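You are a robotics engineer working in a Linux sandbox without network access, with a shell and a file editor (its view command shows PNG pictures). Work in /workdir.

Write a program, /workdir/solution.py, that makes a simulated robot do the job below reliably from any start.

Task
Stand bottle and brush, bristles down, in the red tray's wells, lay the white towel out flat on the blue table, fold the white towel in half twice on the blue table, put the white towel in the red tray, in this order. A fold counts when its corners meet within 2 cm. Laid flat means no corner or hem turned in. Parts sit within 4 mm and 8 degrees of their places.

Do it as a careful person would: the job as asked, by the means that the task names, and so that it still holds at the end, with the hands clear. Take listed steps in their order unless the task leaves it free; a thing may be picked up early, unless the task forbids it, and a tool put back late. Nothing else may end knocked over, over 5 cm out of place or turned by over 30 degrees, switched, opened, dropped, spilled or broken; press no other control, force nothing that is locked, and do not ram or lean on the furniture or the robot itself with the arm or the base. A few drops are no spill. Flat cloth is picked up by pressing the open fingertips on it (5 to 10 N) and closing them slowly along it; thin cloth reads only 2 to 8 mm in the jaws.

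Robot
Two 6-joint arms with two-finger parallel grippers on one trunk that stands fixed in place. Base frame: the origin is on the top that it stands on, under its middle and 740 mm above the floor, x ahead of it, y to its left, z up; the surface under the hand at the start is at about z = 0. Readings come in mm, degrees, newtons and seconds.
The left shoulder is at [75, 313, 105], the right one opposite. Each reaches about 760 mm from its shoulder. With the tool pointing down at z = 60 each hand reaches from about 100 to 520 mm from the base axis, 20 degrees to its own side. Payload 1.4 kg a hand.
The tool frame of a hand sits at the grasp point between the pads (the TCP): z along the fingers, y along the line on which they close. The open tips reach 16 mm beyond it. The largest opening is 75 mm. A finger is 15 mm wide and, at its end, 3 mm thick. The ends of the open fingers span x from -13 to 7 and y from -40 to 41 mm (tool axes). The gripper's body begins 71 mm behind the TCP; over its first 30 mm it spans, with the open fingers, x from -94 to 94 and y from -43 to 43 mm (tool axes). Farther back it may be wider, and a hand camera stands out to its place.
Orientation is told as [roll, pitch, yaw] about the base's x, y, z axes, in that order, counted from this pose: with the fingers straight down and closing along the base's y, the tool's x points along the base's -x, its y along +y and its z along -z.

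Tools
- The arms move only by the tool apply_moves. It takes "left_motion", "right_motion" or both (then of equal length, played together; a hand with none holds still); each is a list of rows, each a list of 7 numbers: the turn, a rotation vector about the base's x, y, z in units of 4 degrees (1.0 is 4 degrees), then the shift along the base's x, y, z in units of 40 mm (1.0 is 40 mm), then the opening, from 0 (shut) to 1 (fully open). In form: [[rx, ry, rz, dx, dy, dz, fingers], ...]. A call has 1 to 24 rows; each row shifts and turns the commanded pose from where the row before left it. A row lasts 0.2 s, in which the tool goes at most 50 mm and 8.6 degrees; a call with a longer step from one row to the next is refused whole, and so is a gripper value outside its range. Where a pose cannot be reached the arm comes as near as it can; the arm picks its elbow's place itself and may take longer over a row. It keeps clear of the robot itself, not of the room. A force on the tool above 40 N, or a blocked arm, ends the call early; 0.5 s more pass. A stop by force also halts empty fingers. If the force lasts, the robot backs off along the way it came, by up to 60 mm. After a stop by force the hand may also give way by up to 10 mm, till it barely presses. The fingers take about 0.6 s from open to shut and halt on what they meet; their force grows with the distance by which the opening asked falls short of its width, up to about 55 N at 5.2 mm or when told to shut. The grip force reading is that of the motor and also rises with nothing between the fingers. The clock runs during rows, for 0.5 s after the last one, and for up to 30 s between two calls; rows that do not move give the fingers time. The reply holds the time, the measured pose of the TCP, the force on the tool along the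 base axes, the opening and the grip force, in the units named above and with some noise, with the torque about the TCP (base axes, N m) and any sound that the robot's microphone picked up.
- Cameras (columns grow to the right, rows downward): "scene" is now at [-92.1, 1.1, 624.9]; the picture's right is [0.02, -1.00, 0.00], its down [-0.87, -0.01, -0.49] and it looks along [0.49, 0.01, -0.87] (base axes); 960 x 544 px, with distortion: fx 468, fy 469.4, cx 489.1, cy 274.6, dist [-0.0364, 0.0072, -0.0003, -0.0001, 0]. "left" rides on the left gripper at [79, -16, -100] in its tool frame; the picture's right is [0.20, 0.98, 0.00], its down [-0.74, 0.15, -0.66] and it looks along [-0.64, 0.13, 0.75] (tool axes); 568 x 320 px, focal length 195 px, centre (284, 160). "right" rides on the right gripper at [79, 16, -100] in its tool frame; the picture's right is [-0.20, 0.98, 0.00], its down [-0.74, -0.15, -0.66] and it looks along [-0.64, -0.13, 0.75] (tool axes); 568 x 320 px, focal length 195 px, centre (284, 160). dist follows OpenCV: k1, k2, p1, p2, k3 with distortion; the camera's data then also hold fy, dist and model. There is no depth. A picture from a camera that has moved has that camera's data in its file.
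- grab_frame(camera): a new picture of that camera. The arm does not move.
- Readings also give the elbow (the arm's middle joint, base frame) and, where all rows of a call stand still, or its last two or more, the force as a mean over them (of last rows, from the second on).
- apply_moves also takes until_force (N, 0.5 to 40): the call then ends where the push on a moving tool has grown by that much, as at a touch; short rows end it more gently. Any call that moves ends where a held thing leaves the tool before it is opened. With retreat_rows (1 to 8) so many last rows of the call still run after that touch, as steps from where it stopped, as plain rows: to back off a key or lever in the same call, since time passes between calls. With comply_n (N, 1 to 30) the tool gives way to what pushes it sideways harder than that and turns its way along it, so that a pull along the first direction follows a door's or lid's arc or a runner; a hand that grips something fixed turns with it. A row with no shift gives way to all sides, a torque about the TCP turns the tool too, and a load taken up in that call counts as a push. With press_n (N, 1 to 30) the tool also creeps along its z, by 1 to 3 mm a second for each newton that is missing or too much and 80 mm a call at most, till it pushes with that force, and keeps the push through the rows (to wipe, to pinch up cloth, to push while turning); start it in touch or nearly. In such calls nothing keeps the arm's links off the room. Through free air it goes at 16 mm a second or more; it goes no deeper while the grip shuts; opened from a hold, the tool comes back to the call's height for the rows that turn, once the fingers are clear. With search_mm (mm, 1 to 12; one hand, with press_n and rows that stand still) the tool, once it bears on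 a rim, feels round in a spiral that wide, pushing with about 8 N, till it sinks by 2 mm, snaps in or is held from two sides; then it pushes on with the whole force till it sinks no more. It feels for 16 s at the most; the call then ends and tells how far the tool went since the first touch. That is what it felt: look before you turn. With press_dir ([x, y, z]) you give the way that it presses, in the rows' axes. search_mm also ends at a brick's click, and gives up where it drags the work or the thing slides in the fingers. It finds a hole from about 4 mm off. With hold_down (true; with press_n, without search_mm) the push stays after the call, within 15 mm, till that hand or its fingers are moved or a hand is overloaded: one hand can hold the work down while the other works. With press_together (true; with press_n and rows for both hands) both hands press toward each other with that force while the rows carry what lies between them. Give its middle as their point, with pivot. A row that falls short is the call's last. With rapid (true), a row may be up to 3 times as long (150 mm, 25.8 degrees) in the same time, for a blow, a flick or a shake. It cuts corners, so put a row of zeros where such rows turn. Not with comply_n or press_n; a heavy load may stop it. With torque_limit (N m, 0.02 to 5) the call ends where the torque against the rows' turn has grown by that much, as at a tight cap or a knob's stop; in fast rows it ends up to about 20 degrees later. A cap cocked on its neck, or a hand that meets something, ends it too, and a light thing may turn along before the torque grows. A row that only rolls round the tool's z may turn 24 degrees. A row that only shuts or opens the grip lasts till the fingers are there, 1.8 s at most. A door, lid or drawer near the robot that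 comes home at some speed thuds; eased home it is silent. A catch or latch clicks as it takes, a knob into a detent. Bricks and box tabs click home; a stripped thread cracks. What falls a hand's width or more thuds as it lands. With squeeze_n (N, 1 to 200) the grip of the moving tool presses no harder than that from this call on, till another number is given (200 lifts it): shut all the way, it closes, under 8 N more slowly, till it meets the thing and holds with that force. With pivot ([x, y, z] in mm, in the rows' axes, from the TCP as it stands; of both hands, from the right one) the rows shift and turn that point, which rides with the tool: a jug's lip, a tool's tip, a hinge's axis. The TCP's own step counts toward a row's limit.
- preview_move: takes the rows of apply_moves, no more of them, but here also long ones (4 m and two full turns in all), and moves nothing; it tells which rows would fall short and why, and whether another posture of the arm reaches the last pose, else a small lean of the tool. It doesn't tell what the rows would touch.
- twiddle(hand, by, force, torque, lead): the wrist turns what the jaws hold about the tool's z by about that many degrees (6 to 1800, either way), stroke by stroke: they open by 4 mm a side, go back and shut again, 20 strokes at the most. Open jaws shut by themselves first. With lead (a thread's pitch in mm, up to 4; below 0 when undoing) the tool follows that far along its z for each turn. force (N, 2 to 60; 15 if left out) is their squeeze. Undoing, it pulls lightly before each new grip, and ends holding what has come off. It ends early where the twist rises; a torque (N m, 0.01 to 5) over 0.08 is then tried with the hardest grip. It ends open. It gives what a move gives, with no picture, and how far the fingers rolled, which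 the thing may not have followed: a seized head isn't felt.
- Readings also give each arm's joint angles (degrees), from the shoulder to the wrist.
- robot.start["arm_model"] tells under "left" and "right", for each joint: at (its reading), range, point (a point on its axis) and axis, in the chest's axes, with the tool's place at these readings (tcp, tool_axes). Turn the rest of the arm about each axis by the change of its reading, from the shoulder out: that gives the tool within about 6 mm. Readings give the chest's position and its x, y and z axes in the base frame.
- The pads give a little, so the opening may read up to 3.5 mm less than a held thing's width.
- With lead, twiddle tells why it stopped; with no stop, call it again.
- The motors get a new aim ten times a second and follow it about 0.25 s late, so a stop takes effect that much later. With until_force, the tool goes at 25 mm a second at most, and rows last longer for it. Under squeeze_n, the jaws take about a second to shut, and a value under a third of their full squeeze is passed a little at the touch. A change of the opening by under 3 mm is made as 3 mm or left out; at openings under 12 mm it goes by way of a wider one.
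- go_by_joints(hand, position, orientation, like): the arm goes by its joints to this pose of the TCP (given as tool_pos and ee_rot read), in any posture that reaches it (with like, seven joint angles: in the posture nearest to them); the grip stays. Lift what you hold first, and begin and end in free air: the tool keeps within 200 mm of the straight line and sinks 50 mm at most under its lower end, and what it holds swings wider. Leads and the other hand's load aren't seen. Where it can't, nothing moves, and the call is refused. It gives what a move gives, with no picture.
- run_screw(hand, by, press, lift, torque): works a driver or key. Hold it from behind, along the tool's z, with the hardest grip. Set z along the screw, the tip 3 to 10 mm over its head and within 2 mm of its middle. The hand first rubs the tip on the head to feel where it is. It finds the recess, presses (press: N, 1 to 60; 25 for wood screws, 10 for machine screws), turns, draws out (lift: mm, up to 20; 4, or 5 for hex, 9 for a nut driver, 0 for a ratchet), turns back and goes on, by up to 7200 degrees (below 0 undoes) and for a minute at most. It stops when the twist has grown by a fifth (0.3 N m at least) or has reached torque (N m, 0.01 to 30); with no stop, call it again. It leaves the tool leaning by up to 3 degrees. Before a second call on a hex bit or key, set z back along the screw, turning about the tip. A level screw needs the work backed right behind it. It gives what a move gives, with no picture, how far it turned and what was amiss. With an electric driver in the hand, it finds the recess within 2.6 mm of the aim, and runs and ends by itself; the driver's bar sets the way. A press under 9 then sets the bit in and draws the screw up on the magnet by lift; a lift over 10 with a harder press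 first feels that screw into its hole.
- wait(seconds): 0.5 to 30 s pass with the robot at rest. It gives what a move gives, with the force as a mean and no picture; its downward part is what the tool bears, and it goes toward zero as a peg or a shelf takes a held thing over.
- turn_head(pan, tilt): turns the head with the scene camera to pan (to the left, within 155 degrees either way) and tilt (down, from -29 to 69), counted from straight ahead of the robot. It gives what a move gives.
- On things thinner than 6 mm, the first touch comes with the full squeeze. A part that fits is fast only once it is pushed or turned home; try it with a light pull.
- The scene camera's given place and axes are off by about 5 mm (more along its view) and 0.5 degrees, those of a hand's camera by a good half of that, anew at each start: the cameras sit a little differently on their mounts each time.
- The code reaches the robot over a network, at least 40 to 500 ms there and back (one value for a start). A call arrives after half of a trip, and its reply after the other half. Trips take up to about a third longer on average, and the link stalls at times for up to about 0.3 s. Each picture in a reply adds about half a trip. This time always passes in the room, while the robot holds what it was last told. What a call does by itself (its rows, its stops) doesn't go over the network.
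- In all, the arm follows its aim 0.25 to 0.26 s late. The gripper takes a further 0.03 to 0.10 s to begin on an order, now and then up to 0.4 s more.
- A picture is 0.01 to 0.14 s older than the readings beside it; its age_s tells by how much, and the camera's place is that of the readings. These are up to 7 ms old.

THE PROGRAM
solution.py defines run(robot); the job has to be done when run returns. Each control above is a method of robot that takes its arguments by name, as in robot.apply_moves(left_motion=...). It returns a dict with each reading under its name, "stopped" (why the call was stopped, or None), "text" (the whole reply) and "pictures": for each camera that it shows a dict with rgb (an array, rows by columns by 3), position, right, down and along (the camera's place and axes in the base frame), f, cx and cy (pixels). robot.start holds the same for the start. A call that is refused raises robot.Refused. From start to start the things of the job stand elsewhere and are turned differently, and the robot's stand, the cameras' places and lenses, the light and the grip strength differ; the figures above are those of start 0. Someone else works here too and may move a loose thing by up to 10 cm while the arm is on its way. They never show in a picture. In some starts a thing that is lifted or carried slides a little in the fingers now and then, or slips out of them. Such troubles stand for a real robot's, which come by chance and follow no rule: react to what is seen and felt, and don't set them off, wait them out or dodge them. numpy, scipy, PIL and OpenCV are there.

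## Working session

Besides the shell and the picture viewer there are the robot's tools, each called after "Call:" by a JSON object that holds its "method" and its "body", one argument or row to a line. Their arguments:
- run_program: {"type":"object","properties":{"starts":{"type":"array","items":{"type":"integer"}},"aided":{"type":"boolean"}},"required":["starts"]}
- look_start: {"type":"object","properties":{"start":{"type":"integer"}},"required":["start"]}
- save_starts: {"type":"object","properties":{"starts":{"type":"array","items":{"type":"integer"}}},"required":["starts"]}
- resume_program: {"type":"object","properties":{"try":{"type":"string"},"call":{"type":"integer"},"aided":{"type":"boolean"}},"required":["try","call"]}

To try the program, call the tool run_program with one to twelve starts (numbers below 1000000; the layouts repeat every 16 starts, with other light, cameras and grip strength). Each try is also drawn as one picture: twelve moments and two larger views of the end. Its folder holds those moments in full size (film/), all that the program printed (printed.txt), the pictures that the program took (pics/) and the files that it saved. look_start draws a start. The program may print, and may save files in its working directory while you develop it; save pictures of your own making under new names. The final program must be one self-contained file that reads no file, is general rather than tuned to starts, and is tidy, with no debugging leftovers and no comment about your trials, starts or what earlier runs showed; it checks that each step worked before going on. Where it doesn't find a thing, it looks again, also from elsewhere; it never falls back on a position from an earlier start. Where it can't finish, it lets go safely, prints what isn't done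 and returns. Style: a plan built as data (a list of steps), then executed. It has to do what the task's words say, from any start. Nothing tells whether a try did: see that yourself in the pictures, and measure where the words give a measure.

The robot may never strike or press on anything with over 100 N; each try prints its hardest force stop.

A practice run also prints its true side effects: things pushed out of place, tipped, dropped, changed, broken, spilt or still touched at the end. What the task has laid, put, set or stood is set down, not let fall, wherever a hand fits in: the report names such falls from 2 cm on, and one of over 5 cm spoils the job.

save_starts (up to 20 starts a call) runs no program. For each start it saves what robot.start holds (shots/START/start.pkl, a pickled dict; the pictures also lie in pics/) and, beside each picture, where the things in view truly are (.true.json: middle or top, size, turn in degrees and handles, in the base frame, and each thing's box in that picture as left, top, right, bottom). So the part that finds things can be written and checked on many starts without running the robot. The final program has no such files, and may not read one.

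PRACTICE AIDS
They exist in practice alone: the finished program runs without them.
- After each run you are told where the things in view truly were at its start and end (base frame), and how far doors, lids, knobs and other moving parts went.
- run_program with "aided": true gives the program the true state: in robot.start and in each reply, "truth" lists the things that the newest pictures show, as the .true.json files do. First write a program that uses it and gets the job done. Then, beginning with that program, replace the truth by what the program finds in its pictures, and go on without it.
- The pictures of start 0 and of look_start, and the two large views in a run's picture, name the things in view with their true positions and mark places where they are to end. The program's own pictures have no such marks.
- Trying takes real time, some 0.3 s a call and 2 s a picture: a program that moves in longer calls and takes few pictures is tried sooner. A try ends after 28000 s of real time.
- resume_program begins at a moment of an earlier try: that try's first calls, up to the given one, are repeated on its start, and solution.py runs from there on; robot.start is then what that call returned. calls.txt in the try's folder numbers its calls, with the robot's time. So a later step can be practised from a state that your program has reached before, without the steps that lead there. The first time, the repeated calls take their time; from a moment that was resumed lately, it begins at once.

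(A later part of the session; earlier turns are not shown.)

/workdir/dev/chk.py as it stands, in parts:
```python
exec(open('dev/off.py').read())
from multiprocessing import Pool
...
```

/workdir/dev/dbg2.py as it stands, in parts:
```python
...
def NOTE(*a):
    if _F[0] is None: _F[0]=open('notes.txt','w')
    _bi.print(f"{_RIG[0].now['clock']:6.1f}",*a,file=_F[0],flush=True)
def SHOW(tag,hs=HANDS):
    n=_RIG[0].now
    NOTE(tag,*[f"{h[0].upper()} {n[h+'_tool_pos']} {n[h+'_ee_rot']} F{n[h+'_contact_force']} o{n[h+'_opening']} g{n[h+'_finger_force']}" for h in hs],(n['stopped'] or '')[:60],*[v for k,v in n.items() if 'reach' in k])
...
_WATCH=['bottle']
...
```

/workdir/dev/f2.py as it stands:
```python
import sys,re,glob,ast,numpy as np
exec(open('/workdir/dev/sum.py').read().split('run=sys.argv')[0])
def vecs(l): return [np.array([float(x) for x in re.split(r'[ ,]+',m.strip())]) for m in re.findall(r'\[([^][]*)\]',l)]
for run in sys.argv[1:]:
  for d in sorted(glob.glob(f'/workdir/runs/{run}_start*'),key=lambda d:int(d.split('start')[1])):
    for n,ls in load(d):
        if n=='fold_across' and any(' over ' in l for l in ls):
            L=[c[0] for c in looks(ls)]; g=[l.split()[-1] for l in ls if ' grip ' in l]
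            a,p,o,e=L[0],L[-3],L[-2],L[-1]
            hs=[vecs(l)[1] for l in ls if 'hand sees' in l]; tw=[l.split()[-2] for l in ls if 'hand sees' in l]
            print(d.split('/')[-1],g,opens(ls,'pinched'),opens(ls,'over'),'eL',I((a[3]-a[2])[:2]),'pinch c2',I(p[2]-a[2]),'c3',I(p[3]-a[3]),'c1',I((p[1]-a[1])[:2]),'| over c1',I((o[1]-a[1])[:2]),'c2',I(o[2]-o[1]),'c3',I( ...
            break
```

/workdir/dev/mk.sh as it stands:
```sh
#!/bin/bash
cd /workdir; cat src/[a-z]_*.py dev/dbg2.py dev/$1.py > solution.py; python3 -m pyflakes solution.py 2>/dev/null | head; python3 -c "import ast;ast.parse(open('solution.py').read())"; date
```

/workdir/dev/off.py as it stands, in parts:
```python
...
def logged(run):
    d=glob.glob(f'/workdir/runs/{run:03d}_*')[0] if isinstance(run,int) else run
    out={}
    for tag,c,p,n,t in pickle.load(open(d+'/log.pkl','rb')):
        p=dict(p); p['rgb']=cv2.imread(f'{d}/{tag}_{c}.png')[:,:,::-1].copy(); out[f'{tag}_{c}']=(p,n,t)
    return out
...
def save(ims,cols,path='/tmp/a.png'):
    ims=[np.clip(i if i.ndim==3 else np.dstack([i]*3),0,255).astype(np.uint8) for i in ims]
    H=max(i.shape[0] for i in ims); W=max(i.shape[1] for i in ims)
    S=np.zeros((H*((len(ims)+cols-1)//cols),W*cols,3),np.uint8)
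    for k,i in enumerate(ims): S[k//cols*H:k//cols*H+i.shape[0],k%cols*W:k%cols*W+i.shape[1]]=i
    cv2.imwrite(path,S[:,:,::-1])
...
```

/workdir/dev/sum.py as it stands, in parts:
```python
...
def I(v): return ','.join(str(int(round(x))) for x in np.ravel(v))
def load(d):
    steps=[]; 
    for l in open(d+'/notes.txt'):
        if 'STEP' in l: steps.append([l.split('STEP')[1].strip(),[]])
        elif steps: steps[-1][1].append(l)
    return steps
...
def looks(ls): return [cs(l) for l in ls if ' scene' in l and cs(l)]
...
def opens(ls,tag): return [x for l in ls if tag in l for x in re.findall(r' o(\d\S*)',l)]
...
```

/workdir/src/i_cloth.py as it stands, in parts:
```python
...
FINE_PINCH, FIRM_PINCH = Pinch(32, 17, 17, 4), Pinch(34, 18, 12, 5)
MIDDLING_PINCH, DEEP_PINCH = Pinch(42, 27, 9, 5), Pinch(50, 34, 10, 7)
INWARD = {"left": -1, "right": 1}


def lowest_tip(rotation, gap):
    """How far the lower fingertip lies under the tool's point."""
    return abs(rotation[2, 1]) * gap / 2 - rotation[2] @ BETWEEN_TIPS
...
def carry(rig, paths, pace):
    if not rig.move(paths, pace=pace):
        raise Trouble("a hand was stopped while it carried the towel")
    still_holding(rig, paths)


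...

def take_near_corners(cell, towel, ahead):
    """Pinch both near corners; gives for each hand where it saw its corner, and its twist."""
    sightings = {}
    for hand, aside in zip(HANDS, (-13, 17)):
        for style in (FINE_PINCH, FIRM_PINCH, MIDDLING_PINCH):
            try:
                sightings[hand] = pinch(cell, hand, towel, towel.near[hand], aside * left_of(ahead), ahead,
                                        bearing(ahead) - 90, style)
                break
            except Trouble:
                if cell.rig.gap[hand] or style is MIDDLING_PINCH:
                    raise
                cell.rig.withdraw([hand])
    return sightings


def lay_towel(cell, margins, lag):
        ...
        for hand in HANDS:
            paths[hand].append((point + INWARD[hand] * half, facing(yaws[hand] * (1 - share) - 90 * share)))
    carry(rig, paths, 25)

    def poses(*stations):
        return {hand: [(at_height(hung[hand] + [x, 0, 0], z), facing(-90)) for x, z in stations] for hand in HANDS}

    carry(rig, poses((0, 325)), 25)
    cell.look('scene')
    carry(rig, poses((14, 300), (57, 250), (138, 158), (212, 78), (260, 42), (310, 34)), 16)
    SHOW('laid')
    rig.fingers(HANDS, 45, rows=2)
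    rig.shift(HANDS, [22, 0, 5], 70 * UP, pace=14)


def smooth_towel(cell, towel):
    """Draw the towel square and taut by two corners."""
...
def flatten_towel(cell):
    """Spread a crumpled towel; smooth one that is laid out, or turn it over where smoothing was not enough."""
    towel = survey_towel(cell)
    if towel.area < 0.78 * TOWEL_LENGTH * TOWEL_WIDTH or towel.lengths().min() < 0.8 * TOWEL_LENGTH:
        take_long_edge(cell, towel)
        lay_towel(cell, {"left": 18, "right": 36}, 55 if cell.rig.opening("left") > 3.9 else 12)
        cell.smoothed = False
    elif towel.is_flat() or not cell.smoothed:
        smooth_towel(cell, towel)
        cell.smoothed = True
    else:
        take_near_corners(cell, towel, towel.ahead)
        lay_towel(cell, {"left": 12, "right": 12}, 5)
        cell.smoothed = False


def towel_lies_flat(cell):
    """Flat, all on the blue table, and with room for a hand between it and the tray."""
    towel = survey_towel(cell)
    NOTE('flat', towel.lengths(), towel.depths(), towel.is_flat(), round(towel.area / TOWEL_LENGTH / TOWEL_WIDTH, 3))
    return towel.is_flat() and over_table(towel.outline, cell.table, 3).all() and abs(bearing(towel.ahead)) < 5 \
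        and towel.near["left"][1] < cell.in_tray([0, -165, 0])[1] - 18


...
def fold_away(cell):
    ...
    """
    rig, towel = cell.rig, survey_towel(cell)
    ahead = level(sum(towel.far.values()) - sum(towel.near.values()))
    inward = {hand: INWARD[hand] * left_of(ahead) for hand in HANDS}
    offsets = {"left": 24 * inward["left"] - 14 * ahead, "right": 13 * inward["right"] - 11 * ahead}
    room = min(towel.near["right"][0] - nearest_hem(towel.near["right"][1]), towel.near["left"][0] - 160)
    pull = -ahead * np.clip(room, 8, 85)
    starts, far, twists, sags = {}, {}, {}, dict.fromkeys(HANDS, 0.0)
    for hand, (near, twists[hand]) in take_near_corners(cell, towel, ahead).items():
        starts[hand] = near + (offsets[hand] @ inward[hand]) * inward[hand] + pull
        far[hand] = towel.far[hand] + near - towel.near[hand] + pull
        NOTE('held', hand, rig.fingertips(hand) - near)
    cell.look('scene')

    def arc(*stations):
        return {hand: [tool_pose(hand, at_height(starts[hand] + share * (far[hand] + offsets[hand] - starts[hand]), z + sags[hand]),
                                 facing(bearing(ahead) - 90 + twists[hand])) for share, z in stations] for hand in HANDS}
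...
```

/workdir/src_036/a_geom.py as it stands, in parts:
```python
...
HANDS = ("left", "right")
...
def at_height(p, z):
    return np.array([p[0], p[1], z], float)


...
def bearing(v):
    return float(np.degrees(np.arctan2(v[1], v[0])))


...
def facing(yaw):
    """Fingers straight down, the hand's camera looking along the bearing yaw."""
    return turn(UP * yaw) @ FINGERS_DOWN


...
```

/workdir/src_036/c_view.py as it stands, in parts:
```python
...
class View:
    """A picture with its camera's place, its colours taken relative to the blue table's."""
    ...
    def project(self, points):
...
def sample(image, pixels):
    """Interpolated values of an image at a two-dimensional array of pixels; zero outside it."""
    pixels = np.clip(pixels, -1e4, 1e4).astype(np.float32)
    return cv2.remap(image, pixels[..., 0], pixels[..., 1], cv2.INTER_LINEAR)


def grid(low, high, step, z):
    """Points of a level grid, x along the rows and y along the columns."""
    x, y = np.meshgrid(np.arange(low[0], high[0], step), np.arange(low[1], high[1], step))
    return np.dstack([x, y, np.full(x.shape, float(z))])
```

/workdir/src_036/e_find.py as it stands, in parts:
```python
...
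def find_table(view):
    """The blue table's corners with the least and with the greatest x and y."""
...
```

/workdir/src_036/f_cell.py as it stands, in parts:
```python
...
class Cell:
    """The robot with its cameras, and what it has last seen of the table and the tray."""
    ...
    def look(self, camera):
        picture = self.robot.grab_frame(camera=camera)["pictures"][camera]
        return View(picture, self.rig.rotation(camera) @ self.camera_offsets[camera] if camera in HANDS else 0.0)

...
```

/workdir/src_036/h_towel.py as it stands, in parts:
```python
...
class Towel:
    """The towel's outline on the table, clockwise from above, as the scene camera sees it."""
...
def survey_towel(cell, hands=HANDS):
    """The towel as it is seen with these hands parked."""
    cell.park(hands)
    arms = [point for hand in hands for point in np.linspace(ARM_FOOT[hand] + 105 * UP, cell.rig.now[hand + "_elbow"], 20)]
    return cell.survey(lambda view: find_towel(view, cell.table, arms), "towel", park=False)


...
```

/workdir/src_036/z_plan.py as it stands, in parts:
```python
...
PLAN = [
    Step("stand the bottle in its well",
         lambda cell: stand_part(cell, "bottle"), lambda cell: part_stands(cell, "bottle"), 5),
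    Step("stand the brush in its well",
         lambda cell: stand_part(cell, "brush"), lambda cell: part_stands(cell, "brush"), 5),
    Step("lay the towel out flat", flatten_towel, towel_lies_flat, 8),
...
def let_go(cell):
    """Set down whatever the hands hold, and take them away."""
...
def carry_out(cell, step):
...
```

View /tmp/a.png

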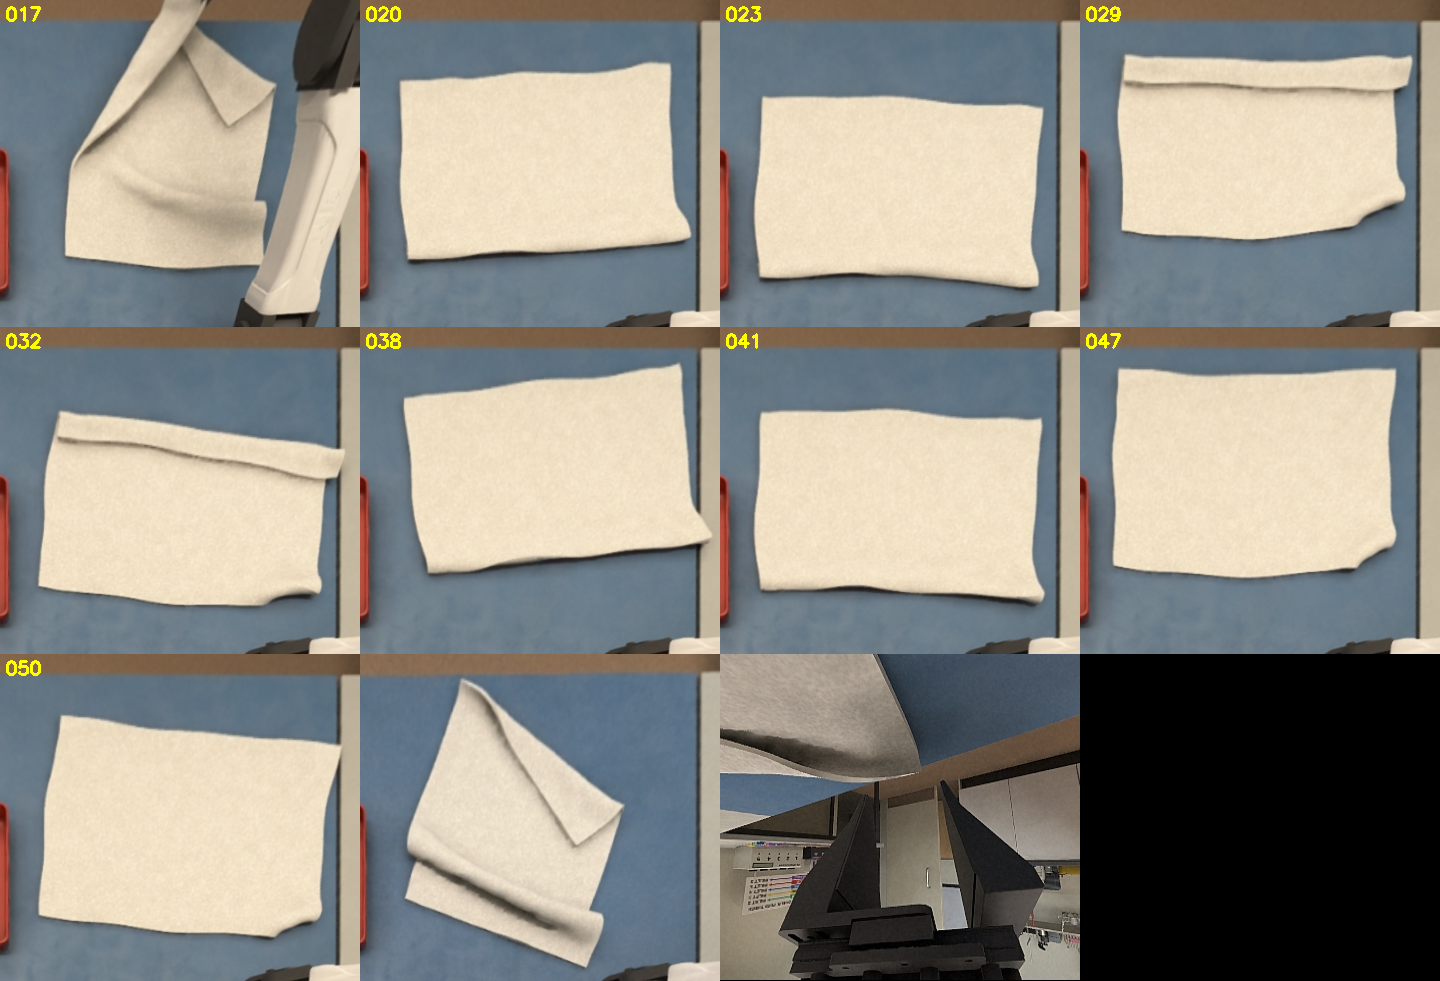

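```bash
cd /workdir && cat dev/sum.py | head -30; cat > dev/lay.py <<'E'
exec(open('/workdir/dev/f2.py').read().split('for run in')[0])
for run in sys.argv[1:]:
  for d in sorted(glob.glob(f'/workdir/runs/{run}_start*'),key=lambda d:int(d.split('start')[1])):
    s=int(d.split('start')[1]); k=0
    for n,ls in load(d):
        if n=='flatten_towel':
            k+=1
            i=[j for j,l in enumerate(ls) if ' laid ' in l]
            if not i: continue
            h=looks(ls[:i[0]])[-1][0]; e=looks(ls[i[0]:])[0][0]
            o=np.argsort(-h[:,2]); top=sorted(o[:2],key=lambda i:-h[i,1]); bot=sorted(o[2:],key=lambda i:-h[i,1])
            dep=[np.hypot(*(e[t]-e[b])[:2]) for t,b in zip(top,bot)]
            fl=[l for l in ls if ' flat ' in l]
            print(run,s,k,'o',opens(ls,'laid'),'topz',I(h[top,2]),'botz',I(h[bot,2]),'botx',I(h[bot,0]-h[top,0]),'boty',I(h[bot,1]-h[top,1]),'| depth',I(np.array(dep)),'nearx',I(e[bot,0]),'farz',I(e[top,2]),fl[-1].split()[-2:] if fl else '')
E
python3 dev/lay.py 031 032 036
```

```text
import sys,re,glob,ast,numpy as np
np.set_printoptions(suppress=True,precision=0,linewidth=200)
def I(v): return ','.join(str(int(round(x))) for x in np.ravel(v))
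def load(d):
    steps=[]; 
    for l in open(d+'/notes.txt'):
        if 'STEP' in l: steps.append([l.split('STEP')[1].strip(),[]])
        elif steps: steps[-1][1].append(l)
    return steps
def cs(l):
    m=re.search(r'(\[\[.*\]\]) top (\S+) open (\S+)',l)
    return (np.array(ast.literal_eval(m.group(1)),float),float(m.group(2)),float(m.group(3))) if m else None
def looks(ls): return [cs(l) for l in ls if ' scene' in l and cs(l)]
def spread(c): return max(np.hypot(*(a-b)[:2]) for a in c for b in c)
def opens(ls,tag): return [x for l in ls if tag in l for x in re.findall(r' o(\d\S*)',l)]
run=sys.argv[1]; want=sys.argv[2] if len(sys.argv)>2 else 'flat,f1,f2'
for d in sorted(glob.glob(f'/workdir/runs/{run}_start*'),key=lambda d:int(d.split('start')[1])):
    st=load(d); o=[d.split('start')[1].rjust(3)]
    for k,(n,ls) in enumerate(st):
        if n in('<lambda>','end') or not looks(ls): continue
        c,top,op=looks(ls)[-1]
        if 'flat' in want and n=='flatten_towel':
            ar=[l.split()[-2:] for l in ls if ' flat ' in l]
            o.append(f"{'lay' if any('laid' in l for l in ls) else 'smo' if any('slid' in l for l in ls) else '???'} {'/'.join(opens(ls,'laid'))} open{op} {ar[0][0][0] if ar else ''} top{top:.0f} nr{I(c[0,:2])} nl{I(c[3,:2])}|")
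        if 'f1' in want and n=='fold_away' and any(' over ' in l for l in ls):
            L=looks(ls); ov=L[-2][0]; lean=re.findall(r'\[[^]]*\]',[l for l in ls if ' over' in l][0])[1]
            o.append(f"F1 o{'/'.join(opens(ls,'over'))} over L{I(ov[3]-ov[2])} R{I(ov[0]-ov[1])} => L({I(c[3]-c[2])}) R({I(c[0]-c[1])}) bot L{I((c-ov)[2,:2])} R{I((c-ov)[1,:2])} lean {I(ast.literal_eval(lean)[:2])}|")
        if 'f2' in want and n=='draw_strip': o.append(f"D L({I((c[3]-c[2])[:2])}) R({I((c[0]-c[1])[:2])}) c2 {I(c[2,:2])} c1 {I(c[1,:2])}|")
        if 'f2' in want and n in('fold_across','stow_towel'):
            o.append(''.join('g'+l.split()[-1]+' ' for l in ls if ' grip ' in l)+f"{'F2' if 'fold' in n else 'ST'} o{'/'.join(opens(ls,'pinched')+opens(ls,'crease'))} c0({I((c[0]-c[1])[:2])}) c2({I((c[2]-c[1])[:2])}) c3({I((c[3]-c[1])[:2])}) S{spread(c):.0f}"+(f" c1 {I(c[1])}" if 'stow' in n else '')+'|')
031 16 1 o ['2.7', '2.7'] topz 315,336 botz 38,52 botx -27,-45 boty -9,-24 | depth 300,290 nearx 191,232 farz 4,3 ['True', '0.983']
031 17 1 o ['4.5', '4.2'] topz 303,327 botz 109,48 botx -32,-28 boty 6,30 | depth 289,297 nearx 245,223 farz 5,4 ['False', '0.951']
031 18 1 o ['2.3', '2.3'] topz 312,309 botz 34,24 botx 0,-46 boty 11,-26 | depth 295,292 nearx 195,217 farz 5,5 ['False', '0.996']
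031 19 1 o ['6.5', '3.1'] topz 288,338 botz 80,61 botx 51,-22 boty -16,-20 | depth 296,295 nearx 225,240 farz 3,3 ['True', '0.972']
031 20 1 o ['4.5', '2.7'] topz 311,313 botz 143,34 botx 43,-57 boty -26,64 | depth 111,294 nearx 301,209 farz 10,4 ['False', '0.875']
031 20 3 o ['3.9', '2.4'] topz 298,325 botz 100,28 botx 24,-11 boty 72,43 | depth 293,296 nearx 277,217 farz 11,5 ['True', '1.007']
031 21 2 o ['5.2', '2.5'] topz 308,332 botz 49,38 botx -2,-32 boty 12,-2 | depth 297,293 nearx 173,218 farz 3,3 ['True', '0.97']
031 22 1 o ['2.7', '2.4'] topz 313,318 botz 41,29 botx -33,-25 boty 0,0 | depth 298,242 nearx 147,268 farz 11,7 ['False', '0.941']
031 22 3 o ['2.4', '3.5'] topz 316,322 botz 33,73 botx 2,-16 boty -25,-33 | depth 297,293 nearx 199,254 farz 9,9 ['True', '0.981']
031 23 1 o ['2.4', '2.4'] topz 313,341 botz 53,47 botx -24,-33 boty -4,-4 | depth 295,299 nearx 214,204 farz 3,5 ['True', '0.989']
031 24 1 o ['4.3', '2.7'] topz 289,321 botz 98,32 botx 43,-32 boty 18,43 | depth 188,298 nearx 239,208 farz 23,3 ['False', '0.907']
031 25 1 o ['2.2', '2.6'] topz 324,313 botz 53,20 botx -8,-40 boty 19,-2 | depth 294,293 nearx 188,212 farz 4,6 ['True', '0.981']
031 30 1 o ['4.6', '1.4'] topz 301,332 botz 88,44 botx 39,-22 boty -7,12 | depth 291,294 nearx 249,241 farz 3,4 ['True', '0.99']
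031 31 1 o ['6.5', '2.4'] topz 334,288 botz 106,22 botx -13,-25 boty 34,-28 | depth 292,294 nearx 242,265 farz 5,3 ['True', '0.966']
032 32 1 o ['3.4', '2.5'] topz 314,317 botz 54,35 botx -41,-25 boty 4,-10 | depth 291,291 nearx 166,221 farz 9,12 ['True', '0.978']
032 34 1 o ['2.6', '2.5'] topz 321,308 botz 52,18 botx 26,-51 boty 20,-8 | depth 291,293 nearx 190,213 farz 9,5 ['False', '0.969']
032 35 1 o ['5.0', '3.0'] topz 292,328 botz 80,40 botx 25,-23 boty 10,8 | depth 294,292 nearx 228,226 farz 3,3 ['True', '0.963']
032 37 1 o ['3.6', '2.4'] topz 310,314 botz 61,25 botx 39,-8 boty 17,-10 | depth 293,296 nearx 226,218 farz 3,3 ['True', '0.968']
032 38 2 o ['3.8', '2.6'] topz 308,328 botz 54,34 botx -15,-9 boty 17,4 | depth 292,294 nearx 203,214 farz 3,6 ['True', '1.002']
032 39 1 o ['6.8', '2.4'] topz 329,324 botz 62,31 botx 15,-19 boty 9,22 | depth 296,296 nearx 192,207 farz 4,3 ['True', '0.985']
032 40 1 o ['4.7', '2.3'] topz 295,332 botz 83,40 botx 55,-24 boty -18,21 | depth 293,294 nearx 224,209 farz 3,4 ['True', '1.021']
032 41 1 o ['4.0', '2.8'] topz 309,323 botz 78,28 botx 53,-21 boty -1,14 | depth 293,296 nearx 171,209 farz 3,3 ['True', '1.03']
032 46 1 o ['6.6', '2.3'] topz 300,333 botz 146,45 botx 46,11 boty 49,58 | depth 162,296 nearx 307,248 farz 12,3 ['False', '0.91']
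032 47 2 o ['4.4', '2.4'] topz 316,307 botz 98,19 botx 63,-29 boty -22,47 | depth 289,296 nearx 244,259 farz 3,3 ['True', '0.995']
036 48 1 o ['2.5', '2.5'] topz 316,332 botz 53,40 botx 8,-1 boty 11,-11 | depth 236,238 nearx 246,276 farz 10,4 ['False', '0.877']
036 48 3 o ['5.0', '3.5'] topz 296,315 botz 93,83 botx 47,45 boty 22,21 | depth 214,156 nearx 266,323 farz 12,11 ['False', '0.869']
036 48 5 o ['2.5', '3.8'] topz 310,309 botz 31,76 botx 19,-2 boty -35,-38 | depth 230,253 nearx 272,302 farz 6,6 ['False', '0.888']
036 48 7 o ['4.0', '3.0'] topz 287,306 botz 81,67 botx 39,54 boty 30,21 | depth 291,250 nearx 254,297 farz 3,5 ['False', '0.992']
036 49 5 o ['2.7', '1.4'] topz 345,327 botz 82,41 botx 6,-7 boty 17,0 | depth 195,292 nearx 311,216 farz 3,4 ['False', '0.851']
036 50 1 o ['2.6', '2.6'] topz 318,304 botz 47,19 botx -14,-59 boty 21,-2 | depth 295,291 nearx 194,214 farz 8,7 ['True', '0.971']
036 51 1 o ['4.3', '2.5'] topz 282,342 botz 95,55 botx 19,-18 boty -16,-3 | depth 291,295 nearx 242,228 farz 3,3 ['True', '0.971']
036 52 1 o ['5.5', '2.2'] topz 294,316 botz 134,32 botx 64,-19 boty 2,35 | depth 288,296 nearx 245,216 farz 3,3 ['True', '0.976']
036 53 1 o ['3.4', '2.1'] topz 316,313 botz 65,39 botx -51,-63 boty 27,6 | depth 292,291 nearx 213,215 farz 3,3 ['True', '0.983']
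036 55 1 o ['2.7', '2.5'] topz 315,334 botz 49,37 botx 2,-11 boty -3,-2 | depth 297,297 nearx 225,208 farz 3,3 ['True', '0.981']
036 56 1 o ['5.9', '2.4'] topz 293,319 botz 88,24 botx 65,-1 boty -28,37 | depth 291,297 nearx 225,205 farz 3,3 ['True', '0.971']
036 57 1 o ['2.7', '2.3'] topz 330,315 botz 64,20 botx -15,2 boty 29,19 | depth 298,297 nearx 204,208 farz 3,4 ['True', '0.979']
036 59 1 o ['4.5', '2.5'] topz 271,329 botz 101,41 botx 53,-23 boty -15,47 | depth 152,296 nearx 265,212 farz 11,3 ['False', '0.88']
036 59 3 o ['2.2', '2.2'] topz 300,332 botz 22,31 botx -15,7 boty -9,-6 | depth 298,237 nearx 204,265 farz 9,3 ['False', '0.969']
036 59 5 o ['2.2', '3.5'] topz 304,312 botz 29,87 botx -19,-31 boty -48,-39 | depth 297,298 nearx 209,271 farz 3,3 ['False', '0.995']
036 62 1 o ['6.5', '2.5'] topz 313,343 botz 119,55 botx 41,-22 boty -29,43 | depth 290,296 nearx 265,241 farz 3,3 ['True', '0.99']
036 63 1 o ['3.9', '2.2'] topz 328,302 botz 82,10 botx 40,-30 boty -44,44 | depth 260,295 nearx 315,254 farz 5,3 ['False', '0.912']
```

```bash
cd /workdir && awk '$1>183' runs/036_start49/notes.txt | grep -vE "look 0.. (left|right)|still there" | cut -c1-250 | head -50
```

```text
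 184.2 look 033 scene  [[318, -276, 9], [557, -104, 18], [245, -23, 3], [141, -293, 3]] top 42.0 open 0.67
 184.2 flat [290.9 307. ] [340.7 249.5] False 0.693
 184.2 STEP flatten_towel
 184.2 look 034 scene  [[318, -276, 9], [557, -104, 18], [245, -23, 3], [141, -293, 3]] top 42.0 open 0.67
 193.9 look 035 scene  [[318, -276, 9], [557, -104, 18], [245, -23, 3], [141, -293, 3]] top 42.0 open 0.67
 193.9 hand sees right [ 582.6 -112.9    0. ] [29.2 -7.1  0. ] 4 0.77
 200.3 pressed R [545.2, -107.2, 22.6] [-12.4, -36.2, -14.9] F[1.4, 2.3, 9.4] o49.6 g0.0 
 206.6 pinched R [535.4, -125.1, 25.2] [-12.2, -35.1, -15.0] F[-4.1, -4.0, -1.8] o1.4 g35.1 
 210.4 look 037 scene  [[363, -275, 9], [546, -222, 66], [234, -5, 3], [186, -295, 3]] top 69.0 open 0.68
 211.9 look 038 scene  [[363, -275, 9], [556, -243, 66], [237, -5, 3], [186, -295, 3]] top 70.0 open 0.65
 213.6 look 039 scene  [[362, -281, 9], [565, -263, 69], [239, -29, 39], [187, -295, 3]] top 72.0 open 0.61
 223.7 hand sees left [247.6 -41.3   0. ] [-13.   6.   0.] 2 0.96
 232.3 pressed L [245.2, -46.6, 22.7] [-10.1, -0.2, -13.9] F[2.0, -2.8, 7.4] o49.6 g0.1 
 237.7 pinched L [238.7, -67.0, 29.2] [-10.7, -0.2, -13.7] F[-1.8, 4.6, 0.4] o2.7 g57.8 
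 244.6 look 041 scene  [[176, -414, 41], [183, -414, 327], [181, -26, 345], [187, -9, 82]] top 364.0 open 0.17
 253.8 laid L [472.7, -45.7, 43.9] [15.2, -14.2, -92.1] F[-3.0, 3.3, -1.5] o2.7 g57.9 R [494.4, -406.9, 36.8] [1.6, 1.0, -89.8] F[-7.6, 3.1, -1.7] o1.4 g35.0 
 265.4 look 042 scene  [[216, -424, 3], [508, -414, 4], [505, -9, 3], [311, -27, 3]] top 27.0 open 0.86
 265.4 flat [405.  408.9] [201.3 297.1] False 0.851
 265.4 STEP flatten_towel
 265.4 look 043 scene  [[216, -424, 3], [508, -414, 4], [505, -9, 3], [311, -27, 3]] top 27.0 open 0.86
 277.3 look 044 scene  [[216, -424, 3], [508, -414, 4], [505, -9, 3], [311, -27, 3]] top 27.0 open 0.86
 283.1 slide L [349.8, -68.2, 19.6] [3.5, -1.8, -119.6] F[-1.2, 1.1, 6.8] o15.6 g0.1 R [256.1, -399.3, 19.0] [0.1, -0.1, -44.6] F[-0.6, 0.2, 6.9] o15.6 g0.0 
 285.9 slid L [244.7, -64.4, 17.6] [7.9, -1.9, -119.8] F[3.1, -2.7, 7.3] o15.6 g1.1 R [230.4, -413.8, 19.5] [1.8, -0.8, -45.1] F[3.9, 0.1, 7.4] o15.3 g0.0 
 285.9 ways [-123.4   14.7    0. ] [-35.  -17.5   0. ]
 299.1 look 045 scene  [[187, -440, 3], [478, -376, 4], [379, 28, 3], [193, -31, 3]] top 26.0 open 0.88
 299.1 flat [406.4 421.7] [201.8 302.5] False 0.875
 299.1 STEP flatten_towel
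 299.1 look 046 scene  [[187, -440, 3], [478, -376, 4], [379, 28, 3], [193, -31, 3]] top 26.0 open 0.88
 308.3 look 047 scene  [[187, -440, 3], [478, -376, 4], [379, 28, 3], [193, -31, 3]] top 26.0 open 0.88
 308.3 hand sees left [197.3 -43.5   0. ] [-22.9   7.6   0. ] 6 0.99
 317.1 pressed L [175.0, -45.3, 17.4] [16.8, -2.3, -72.2] F[1.4, -2.5, 4.8] o31.6 g0.0 
 322.1 pinched L [184.8, -39.2, 20.3] [16.8, -0.9, -72.6] F[-1.5, 1.2, -0.9] o1.7 g58.5 
 326.8 hand sees right [ 197.2 -450.     0. ] [-17.8  10.8   0. ] 4 0.87
 332.7 pressed R [169.9, -418.3, 21.2] [16.9, -1.0, -74.2] F[-0.3, -0.5, 7.0] o32.3 g0.1 
 337.8 pinched R [182.3, -411.3, 30.8] [16.9, 0.0, -74.6] F[0.9, 0.4, -2.1] o2.4 g57.8 
 339.8 CUT L [210.3, -37.5, 120.6] [0.5, -1.3, -74.2] F[0.1, -1.2, 0.1] o0.0 g43.2 R [207.9, -415.1, 120.6] [1.1, -0.4, -76.1] F[-0.2, 0.3, -0.5] o2.4 g58.2 stopped in row 5 (left hand): the held thing left the tool; 
 339.8 trouble L [210.3, -37.5, 120.6] [0.5, -1.3, -74.2] F[0.1, -1.2, 0.1] o0.0 g43.2 R [207.9, -415.1, 120.6] [1.1, -0.4, -76.1] F[-0.2, 0.3, -0.5] o2.4 g58.2 stopped in row 5 (left hand): the held thing left the tool; 
 353.8 look 050 scene  [[184, -448, 3], [472, -381, 4], [375, 26, 3], [187, -38, 3]] top 24.0 open 0.89
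 353.8 flat [411.  423.4] [202.  300.2] False 0.888
 353.8 STEP flatten_towel
 353.8 look 051 scene  [[184, -448, 3], [472, -381, 4], [375, 26, 3], [187, -38, 3]] top 24.0 open 0.89
 365.4 look 052 scene  [[184, -448, 3], [472, -381, 4], [375, 26, 3], [187, -38, 3]] top 24.0 open 0.89
 365.4 hand sees left [195. -46.   0.] [-23.    8.6   0. ] 6 0.99
 372.6 pressed L [172.9, -46.9, 17.6] [16.8, -2.0, -71.6] F[-0.1, -1.1, 2.9] o32.0 g0.1 
 377.7 pinched L [183.7, -40.5, 20.4] [16.6, -0.8, -71.8] F[-1.9, 1.8, -1.7] o2.0 g36.4 
 382.2 hand sees right [ 194.7 -457.3    0. ] [-20.5  14.3   0. ] 2 0.85
 390.7 pressed R [166.9, -426.3, 21.2] [16.9, -1.3, -75.5] F[-1.2, -0.9, 6.7] o32.3 g0.1 
 395.7 pinched R [180.1, -419.9, 30.3] [17.3, -0.4, -75.9] F[0.4, 0.8, -1.0] o2.4 g40.0 
 399.0 CUT L [262.2, -42.8, 223.0] [7.8, -20.1, -82.2] F[-0.7, 0.4, -0.8] o0.0 g11.7 R [259.7, -431.2, 222.0] [12.5, -11.7, -83.5] F[-1.1, 0.0, 0.4] o2.4 g39.6 stopped in row 11 (left hand): the held thing left the tool;
 399.0 trouble L [262.2, -42.8, 223.0] [7.8, -20.1, -82.2] F[-0.7, 0.4, -0.8] o0.0 g11.7 R [259.7, -431.2, 222.0] [12.5, -11.7, -83.5] F[-1.1, 0.0, 0.4] o2.4 g39.6 stopped in row 11 (left hand): the held thing left the tool;
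```

```bash
cd /workdir && cat > dev/laypic.py <<'E'
exec(open('dev/off.py').read())
exec(open('/workdir/dev/f2.py').read().split('for run in')[0])
def top(p,k=2.0):
    v=View(p); y0=find_table(v)[0,1]
    g=grid([120,y0-30],[600,y0+510],k,6).transpose(1,0,2)[::-1,::-1]
    return np.ascontiguousarray(np.dstack([sample(v.rgb[...,j],v.project(g)) for j in range(3)]))
ims=[]
for run in sys.argv[2:]:
  for d in sorted(glob.glob(f'/workdir/runs/{run}_start*'),key=lambda d:int(d.split('start')[1])):
    s=int(d.split('start')[1]); k=0; LG=None
    for n,ls in load(d):
        if n=='flatten_towel':
            k+=1
            i=[j for j,l in enumerate(ls) if ' laid ' in l]; fl=[l for l in ls if ' flat ' in l]
            if not i or not fl or 'True' in fl[-1] or (run,s)==('036',48): continue
            LG=LG or logged(d); tag=[l for l in ls[i[0]:] if ' look ' in l and 'scene' in l][0].split()[2]
            im=top(LG[tag+'_scene'][0]); cv2.putText(im,f'{run}/{s}/{k}',(5,16),0,.5,(255,255,0),2); ims.append(im)
save(ims,int(sys.argv[1]))
E
python3 dev/laypic.py 5 029 030 031 032 036
```

```text
(no output)
```

View /tmp/a.png

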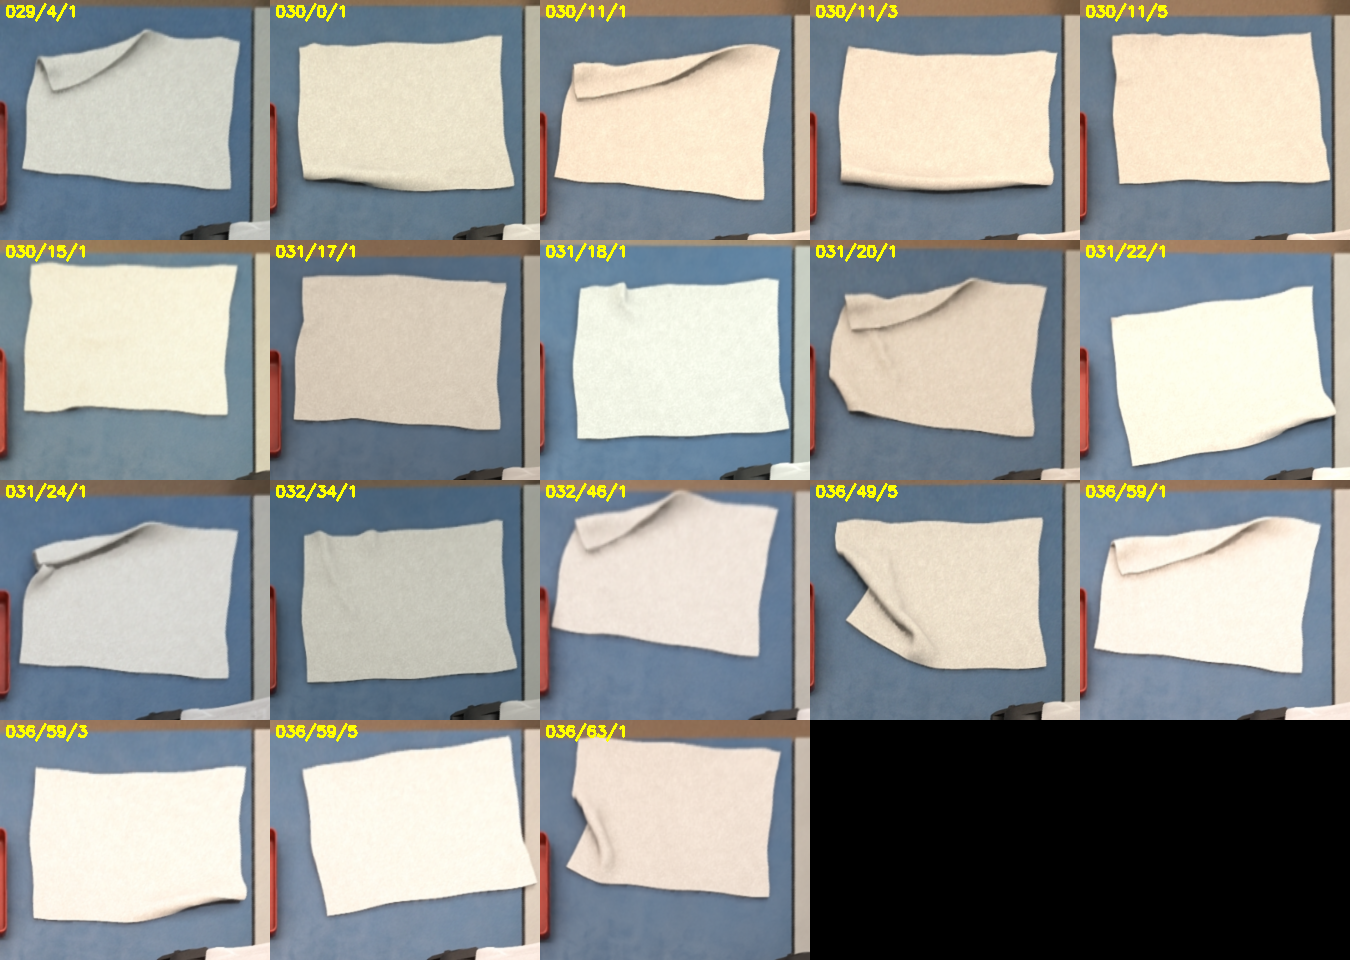

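```bash
cd /workdir && python3 - <<'E'
p='src/i_cloth.py'; s=open(p).read()
a=s.index("    def poses(*stations):\n        return {hand: [(at_height(hung"); b=s.index("    SHOW('laid')")
s=s[:a]+'''    cell.look('scene')
    carry(rig, {hand: [(at_height(hung[hand] + [x, 0, 0], z), facing(-90)) for x, z in SWING] for hand in HANDS}, 46)
'''+s[b:]
s=s.replace('''INWARD = {"left": -1, "right": 1}
''','''INWARD = {"left": -1, "right": 1}
# The hands' way (ahead, up) as they lay the towel, a row apiece: a swing back makes the loose hem land trailing.
SWING = ((122, 327), (84, 328), (43, 326), (0, 318), (14, 286), (42, 255), (70, 226), (98, 198), (126, 170), (152, 143),
         (176, 117), (197, 94), (216, 74), (238, 57), (260, 42), (277, 38), (294, 35), (310, 34))
''')
s=s.replace('''def take_near_corners(cell, towel, ahead):
    """Pinch both near corners; gives for each hand where it saw its corner, and its twist."""''','''def take_near_corners(cell, towel, ahead, styles):
    """Pinch both near corners with the first style that holds; gives where each hand saw its corner, and its twist."""''')
s=s.replace("for style in (FINE_PINCH, FIRM_PINCH, MIDDLING_PINCH):","for style in styles:").replace("style is MIDDLING_PINCH:","style is styles[-1]:")
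s=s.replace("take_near_corners(cell, towel, towel.ahead)","take_near_corners(cell, towel, towel.ahead, (MIDDLING_PINCH, DEEP_PINCH))")
s=s.replace("take_near_corners(cell, towel, ahead).items():","take_near_corners(cell, towel, ahead, (FINE_PINCH, FIRM_PINCH, MIDDLING_PINCH)).items():")
open(p,'w').write(s)
E
cat > dev/p7.py <<'E'
def run(robot):
    cell=Cell(robot)
    for step in PLAN[:2]: carry_out(cell,step)
    _WATCH[0]='towel'
    for k in range(9):
        NOTE('STEP flatten_towel')
        try:
            towel=survey_towel(cell)
            if k and (abs(bearing(towel.ahead))>6 or min(c[0] for c in towel.near.values())<175):
                smooth_towel(cell,towel)
            cell.smoothed=True
            Towel.is_flat,keep=(lambda s:False),Towel.is_flat
            try: flatten_towel(cell)
            finally: Towel.is_flat=keep
        except (Trouble,robot.Refused) as t:
            print(k,t); SHOW('trouble'); let_go(cell)
        towel_lies_flat(cell)
    NOTE('STEP end')
E
sed -n '/STEP stow/,$p' runs/036_start57/notes.txt | cut -c1-260 | head -24; grep -E "CUT|trouble" runs/036_start63/notes.txt | cut -c1-300; bash dev/mk.sh p7
```

```text
 422.9 STEP stow_towel
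 422.9 look 058 scene  [[326, -440, 9], [331, -439, 3], [318, -445, 25], [322, -457, 8]] top 31.0 open 0.29
 434.5 look 059 scene  [[326, -440, 9], [331, -439, 3], [318, -445, 25], [322, -457, 8]] top 31.0 open 0.29
 434.5 still there 0.0
 447.4 under L [252.9, -239.6, 29.8] [-63.7, 0.0, -0.5] F[-0.4, 2.5, 1.3] o54.3 g0.0 
 457.8 crease L [252.3, -238.6, 32.9] [-62.5, 0.9, -0.5] F[0.3, 0.3, -1.2] o8.3 g11.5 
 467.4 stowed L [263.5, 240.7, 50.2] [-1.6, -0.2, -0.1] F[0.4, -0.2, 1.8] o7.3 g5.8 
 467.4 look 060 scene  [[328, 41, 26], [333, 41, 20], [327, 44, 47], [320, 30, 45]] top 54.0 open 0.26
 476.1 look 061 scene  [[328, 41, 25], [333, 41, 20], [327, 44, 47], [321, 31, 45]] top 51.0 open 0.27
 476.1 in tray [ -64.6 -166.5    5. ] [127.6  61.2   5. ]
 476.1 STEP stow_towel
 476.1 look 062 scene  [[328, 41, 25], [333, 41, 20], [327, 44, 47], [321, 31, 45]] top 51.0 open 0.27
 486.6 CUT L [297.4, 275.1, 136.0] [-66.7, -17.4, 4.0] F[1.3, 3.4, 0.8] o51.1 g0.2 stopped in row 8 (left hand): the force on the tool passed i
 486.6 trouble L [297.4, 275.1, 136.0] [-66.7, -17.4, 4.0] F[1.3, 3.4, 0.8] o51.1 g0.2 R [29.6, -758.7, 197.8] [-0.9, -26.1, -92.7] F[0.4, 0.7, 0.1] o21.7 g0.0 stopped in row 8 (left hand): the force on the tool passed i
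 489.2 CUT L [297.5, 275.9, 134.9] [-66.3, -17.8, 3.7] F[2.0, 2.7, 1.6] o51.0 g0.0 R [29.1, -759.3, 198.8] [-0.9, -26.5, -92.8] F[-0.5, 0.5, -0.5] o49.7 g0.1  row 1 (row 1: joint 4 at its end (1 is at the shoulder); short by 9.0 mm and 6.0 degrees)
 490.3 CUT L [297.5, 275.8, 134.9] [-66.3, -17.8, 3.7] F[0.5, 2.5, 0.8] o51.0 g0.0  row 1 (row 1: joint 4 at its end (1 is at the shoulder); short by 12.0 mm and 6.0 degrees)
 490.3 STEP stow_towel
 491.5 CUT L [297.4, 275.8, 134.9] [-66.3, -17.8, 3.7] F[2.1, 2.7, 1.6] o51.0 g0.0  row 1 (row 1: joint 4 at its end (1 is at the shoulder); short by 12.0 mm and 6.0 degrees)
 491.5 trouble L [297.4, 275.8, 134.9] [-66.3, -17.8, 3.7] F[2.1, 2.7, 1.6] o51.0 g0.0 R [29.2, -759.2, 199.1] [-0.9, -26.5, -92.8] F[-0.3, -2.5, 1.1] o49.7 g0.0  row 1 (row 1: joint 4 at its end (1 is at the shoulder); short by 12.0 mm and 6.0 degrees)
 493.9 CUT L [297.4, 275.7, 134.9] [-66.3, -17.8, 3.6] F[2.3, 2.5, 1.3] o51.0 g0.1 R [29.2, -758.5, 205.9] [-0.9, -27.5, -92.8] F[0.2, -1.2, 0.1] o49.7 g0.1  row 1 (row 1: joint 4 at its end (1 is at the shoulder); short by 9.0 mm and 6.0 degrees)
 495.2 CUT L [297.3, 275.6, 134.9] [-66.3, -17.8, 3.6] F[0.9, 2.4, 1.2] o51.0 g0.0  row 1 (row 1: joint 4 at its end (1 is at the shoulder); short by 12.0 mm and 6.0 degrees)
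 495.2 STEP end
 495.2 look 063 scene  [[328, 41, 25], [333, 41, 20], [327, 44, 47], [321, 30, 45]] top 51.0 open 0.27
  23.4 CUT L [502.2, 213.0, 110.0] [1.0, -19.4, -10.1] F[-1.3, 0.8, -1.1] o0.0 g12.7 stopped in row 4 (left hand): the held thing left the tool; 
  23.4 trouble L [502.2, 213.0, 110.0] [1.0, -19.4, -10.1] F[-1.3, 0.8, -1.1] o0.0 g12.7 R [30.2, -755.2, 190.4] [0.0, -24.6, -93.8] F[0.5, 0.8, 0.2] o75.0 g0.1 stopped in row 4 (left hand): the held thing left the tool; 
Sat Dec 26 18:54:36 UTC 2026
```

```bash
cd /workdir && for s in 50 51 52 53 55 56 57 59 62 63; do echo -n "$s "; grep "tray shift" runs/036_start$s/notes.txt | cut -c18-40 | tr '\n' ' '; sed -n '/STEP stow/,$p' runs/036_start$s/notes.txt | grep -E "stowed|in tray" | head -2 | sed -E 's/F\[[^]]*\]//' | cut -c8-70 | tr '\n' ' '; sed -n '/STEP stow/,$p' runs/036_start$s/notes.txt | grep -A1 stowed | tail -1 | cut -c24-60; done; grep -n "TRAY" -B1 -A8 src/d_shapes.py | head -40; python3 dev/seq.py 036 3 57:stow_towel:s0,s2,s3:0 55:stow_towel:s0,s2,s3:0
```

```text
50  [ 6.8 -7.   0. ]  [8.4 6.3 0. ] stowed L [267.0, 248.5, 49.8] [-2.4, -0.4, -0.2]  o8.5 g42.6  in tray [ -57.6 -120.3    5. ] [106.   92.5   5. ] [[339, 82, 13], [345, 79, 7], [344, 8
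51  [1.8 5.1 0. ]  [3.2 5.2 0. ] stowed L [272.3, 248.1, 48.4] [-1.9, -0.5, 0.5]  o8.4 g34.9  in tray [ -79.5 -122.1    5. ] [83.7 98.7  5. ] [[326, 82, 12], [328, 87, 7], [330, 8
52  [-2.3  0.4  0. ]  [-0.2  4.5  0. ] stowed L [268.5, 246.7, 51.0] [-2.9, -0.3, 0.0]  o8.2 g48.6  in tray [ -69.8 -120.9    5. ] [91.3 96.6  5. ] [[329, 85, 13], [331, 84, 7], [333, 8
53  [ 1.2 -8.2  0. ]  [  1.4 -10.3   0. ] stowed L [270.5, 184.4, 49.4] [-2.9, -0.8, 0.3]  o8.4 g54.1  in tray [ -74.5 -138.9    5. ] [91.3 86.4  5. ] [[328, 26, 14], [339, 27, 7], [336, 2
55  [  2.9 -12.5   0. ]  [  5.1 -16.3   0. ] stowed L [267.9, 143.1, 49.5] [-1.7, 0.2, -0.3]  o5.9 g7.1  in tray [ -78.6 -159.4    5. ] [94.1 70.2  5. ] [[331, -42, 12], [334, -42, 7], [340,
56  [ 4.6 -5.   0. ]  [ 2.8 -0.3  0. ] stowed L [258.8, 148.1, 49.0] [-1.8, 0.4, 0.3]  o7.8 g14.5  in tray [ -80.4 -141.1    5. ] [78. 77.  5.] [[318, -42, 15], [319, -41, 7], [315,
57  [ 18.4 -13.2   0. ]  [ 16.9 -14.1   0. ] stowed L [263.5, 240.7, 50.2] [-1.6, -0.2, -0.1]  o7.3 g5.8  in tray [ -64.6 -166.5    5. ] [127.6  61.2   5. ] [[328, 41, 26], [333, 41, 20], [327, 
59  [5.9 0.4 0. ]  [8.5 2.6 0. ] stowed L [270.9, 196.3, 54.1] [-2.1, -0.3, -0.1]  o7.5 g40.5  in tray [ -71.6 -142.3    5. ] [86.7 89.3  5. ] [[338, 35, 13], [330, 29, 7], [334, 2
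62  [6.1 2.6 0. ]  [6.9 2.2 0. ] stowed L [272.6, 292.9, 49.3] [-2.4, -0.4, 0.1]  o7.7 g52.6  in tray [ -80.9 -134.9    5. ] [77.9 92.   5. ] [[321, 126, 12], [322, 132, 7], [327,
63  [ 1.8 11.   0. ]  [ 7.9 11.3  0. ] stowed L [266.8, 343.1, 49.5] [-2.9, 0.1, -0.2]  o7.3 g46.0  in tray [ -65.  -140.3    5. ] [97.8 79.8  5. ] [[339, 167, 15], [344, 172, 7], [337,
77-ROUND_WELL, SQUARE_WELL = np.array([-44.8, 131.0, 4.0]), np.array([44.9, 131.0, 4.0])
78:TRAY = Ridges(np.vstack([ring(11.6, 35, corner)[np.arange(6 * i, 6 * i + 7) % 24]
79-                         for i, corner in enumerate(rectangle(86.6, 151.6, 0))]),
80-              np.array([[-95, 98.6, 32.6], [95, 98.6, 32.6]]),
81-              ring(21.9, 29.6, ROUND_WELL), rectangle(19.1, 15.1, 23.8, SQUARE_WELL))
82-
83-
84-def fit_shape(view, shape, position, rotation, pivot, slack, widths=(8, 6, 4, 3, 2, 1.5, 1.5)):
85-    """Move a shape onto its edges in a picture.
86-
```

View /tmp/a.png

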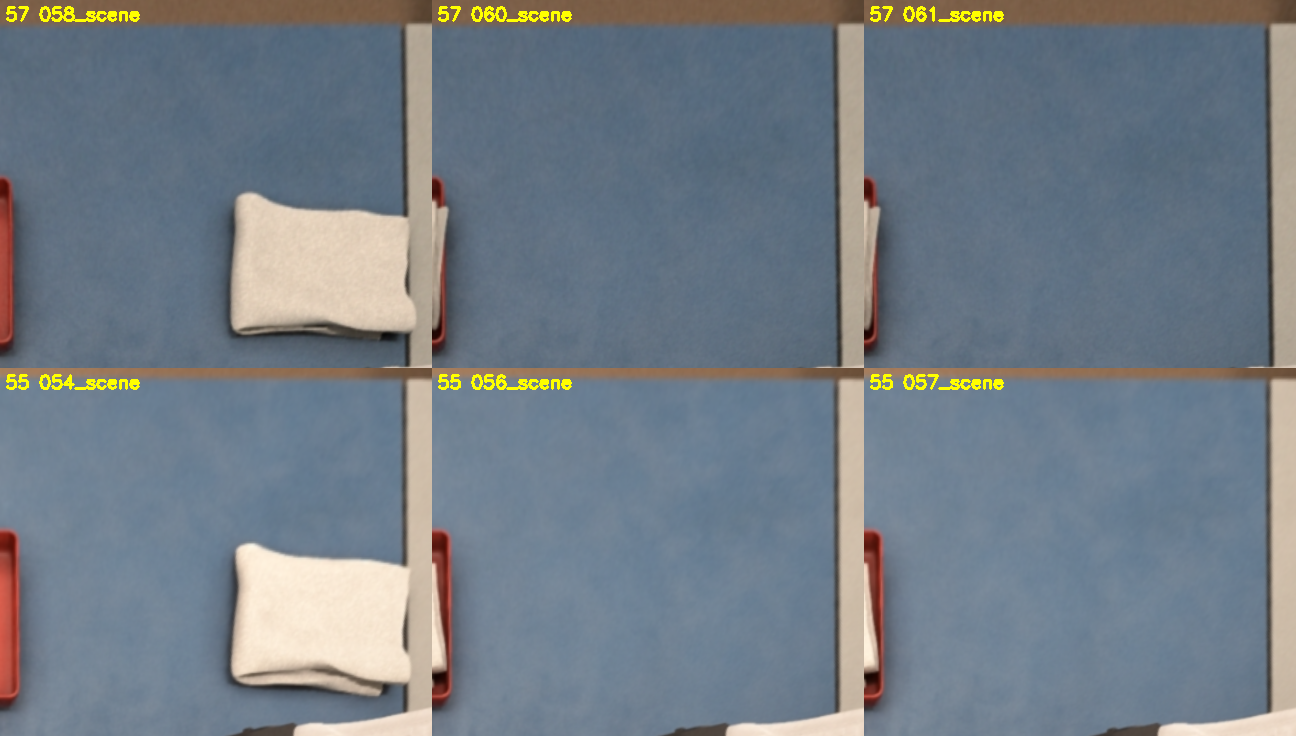

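```bash
cd /workdir && python3 - <<'E'
exec(open('dev/off.py').read())
exec(open('/workdir/dev/f2.py').read().split('for run in')[0])
ims=[]
for s in (57,55,56,50,53,63):
    d=f'runs/036_start{s}'; LG=logged(d); ls=[l for n,l in load(d) if n=='stow_towel'][0]
    i=[j for j,l in enumerate(ls) if 'stowed' in l][0]
    for l in ls[i+1:i+3]:
        v=View(LG[l.split()[2]+'_scene'][0]); c=v.project([265,160+{55:-100,56:-100,53:-50,63:100}.get(s,0),20]).astype(int)
        im=cv2.resize(v.rgb[c[1]-110:c[1]+80,max(c[0]-170,0):c[0]+130],None,fx=1.15,fy=1.15); cv2.putText(im,str(s),(5,20),0,.6,(255,255,0),2); ims.append(im)
save(ims,4,'/tmp/b.png')
E
```

```text
(no output)
```

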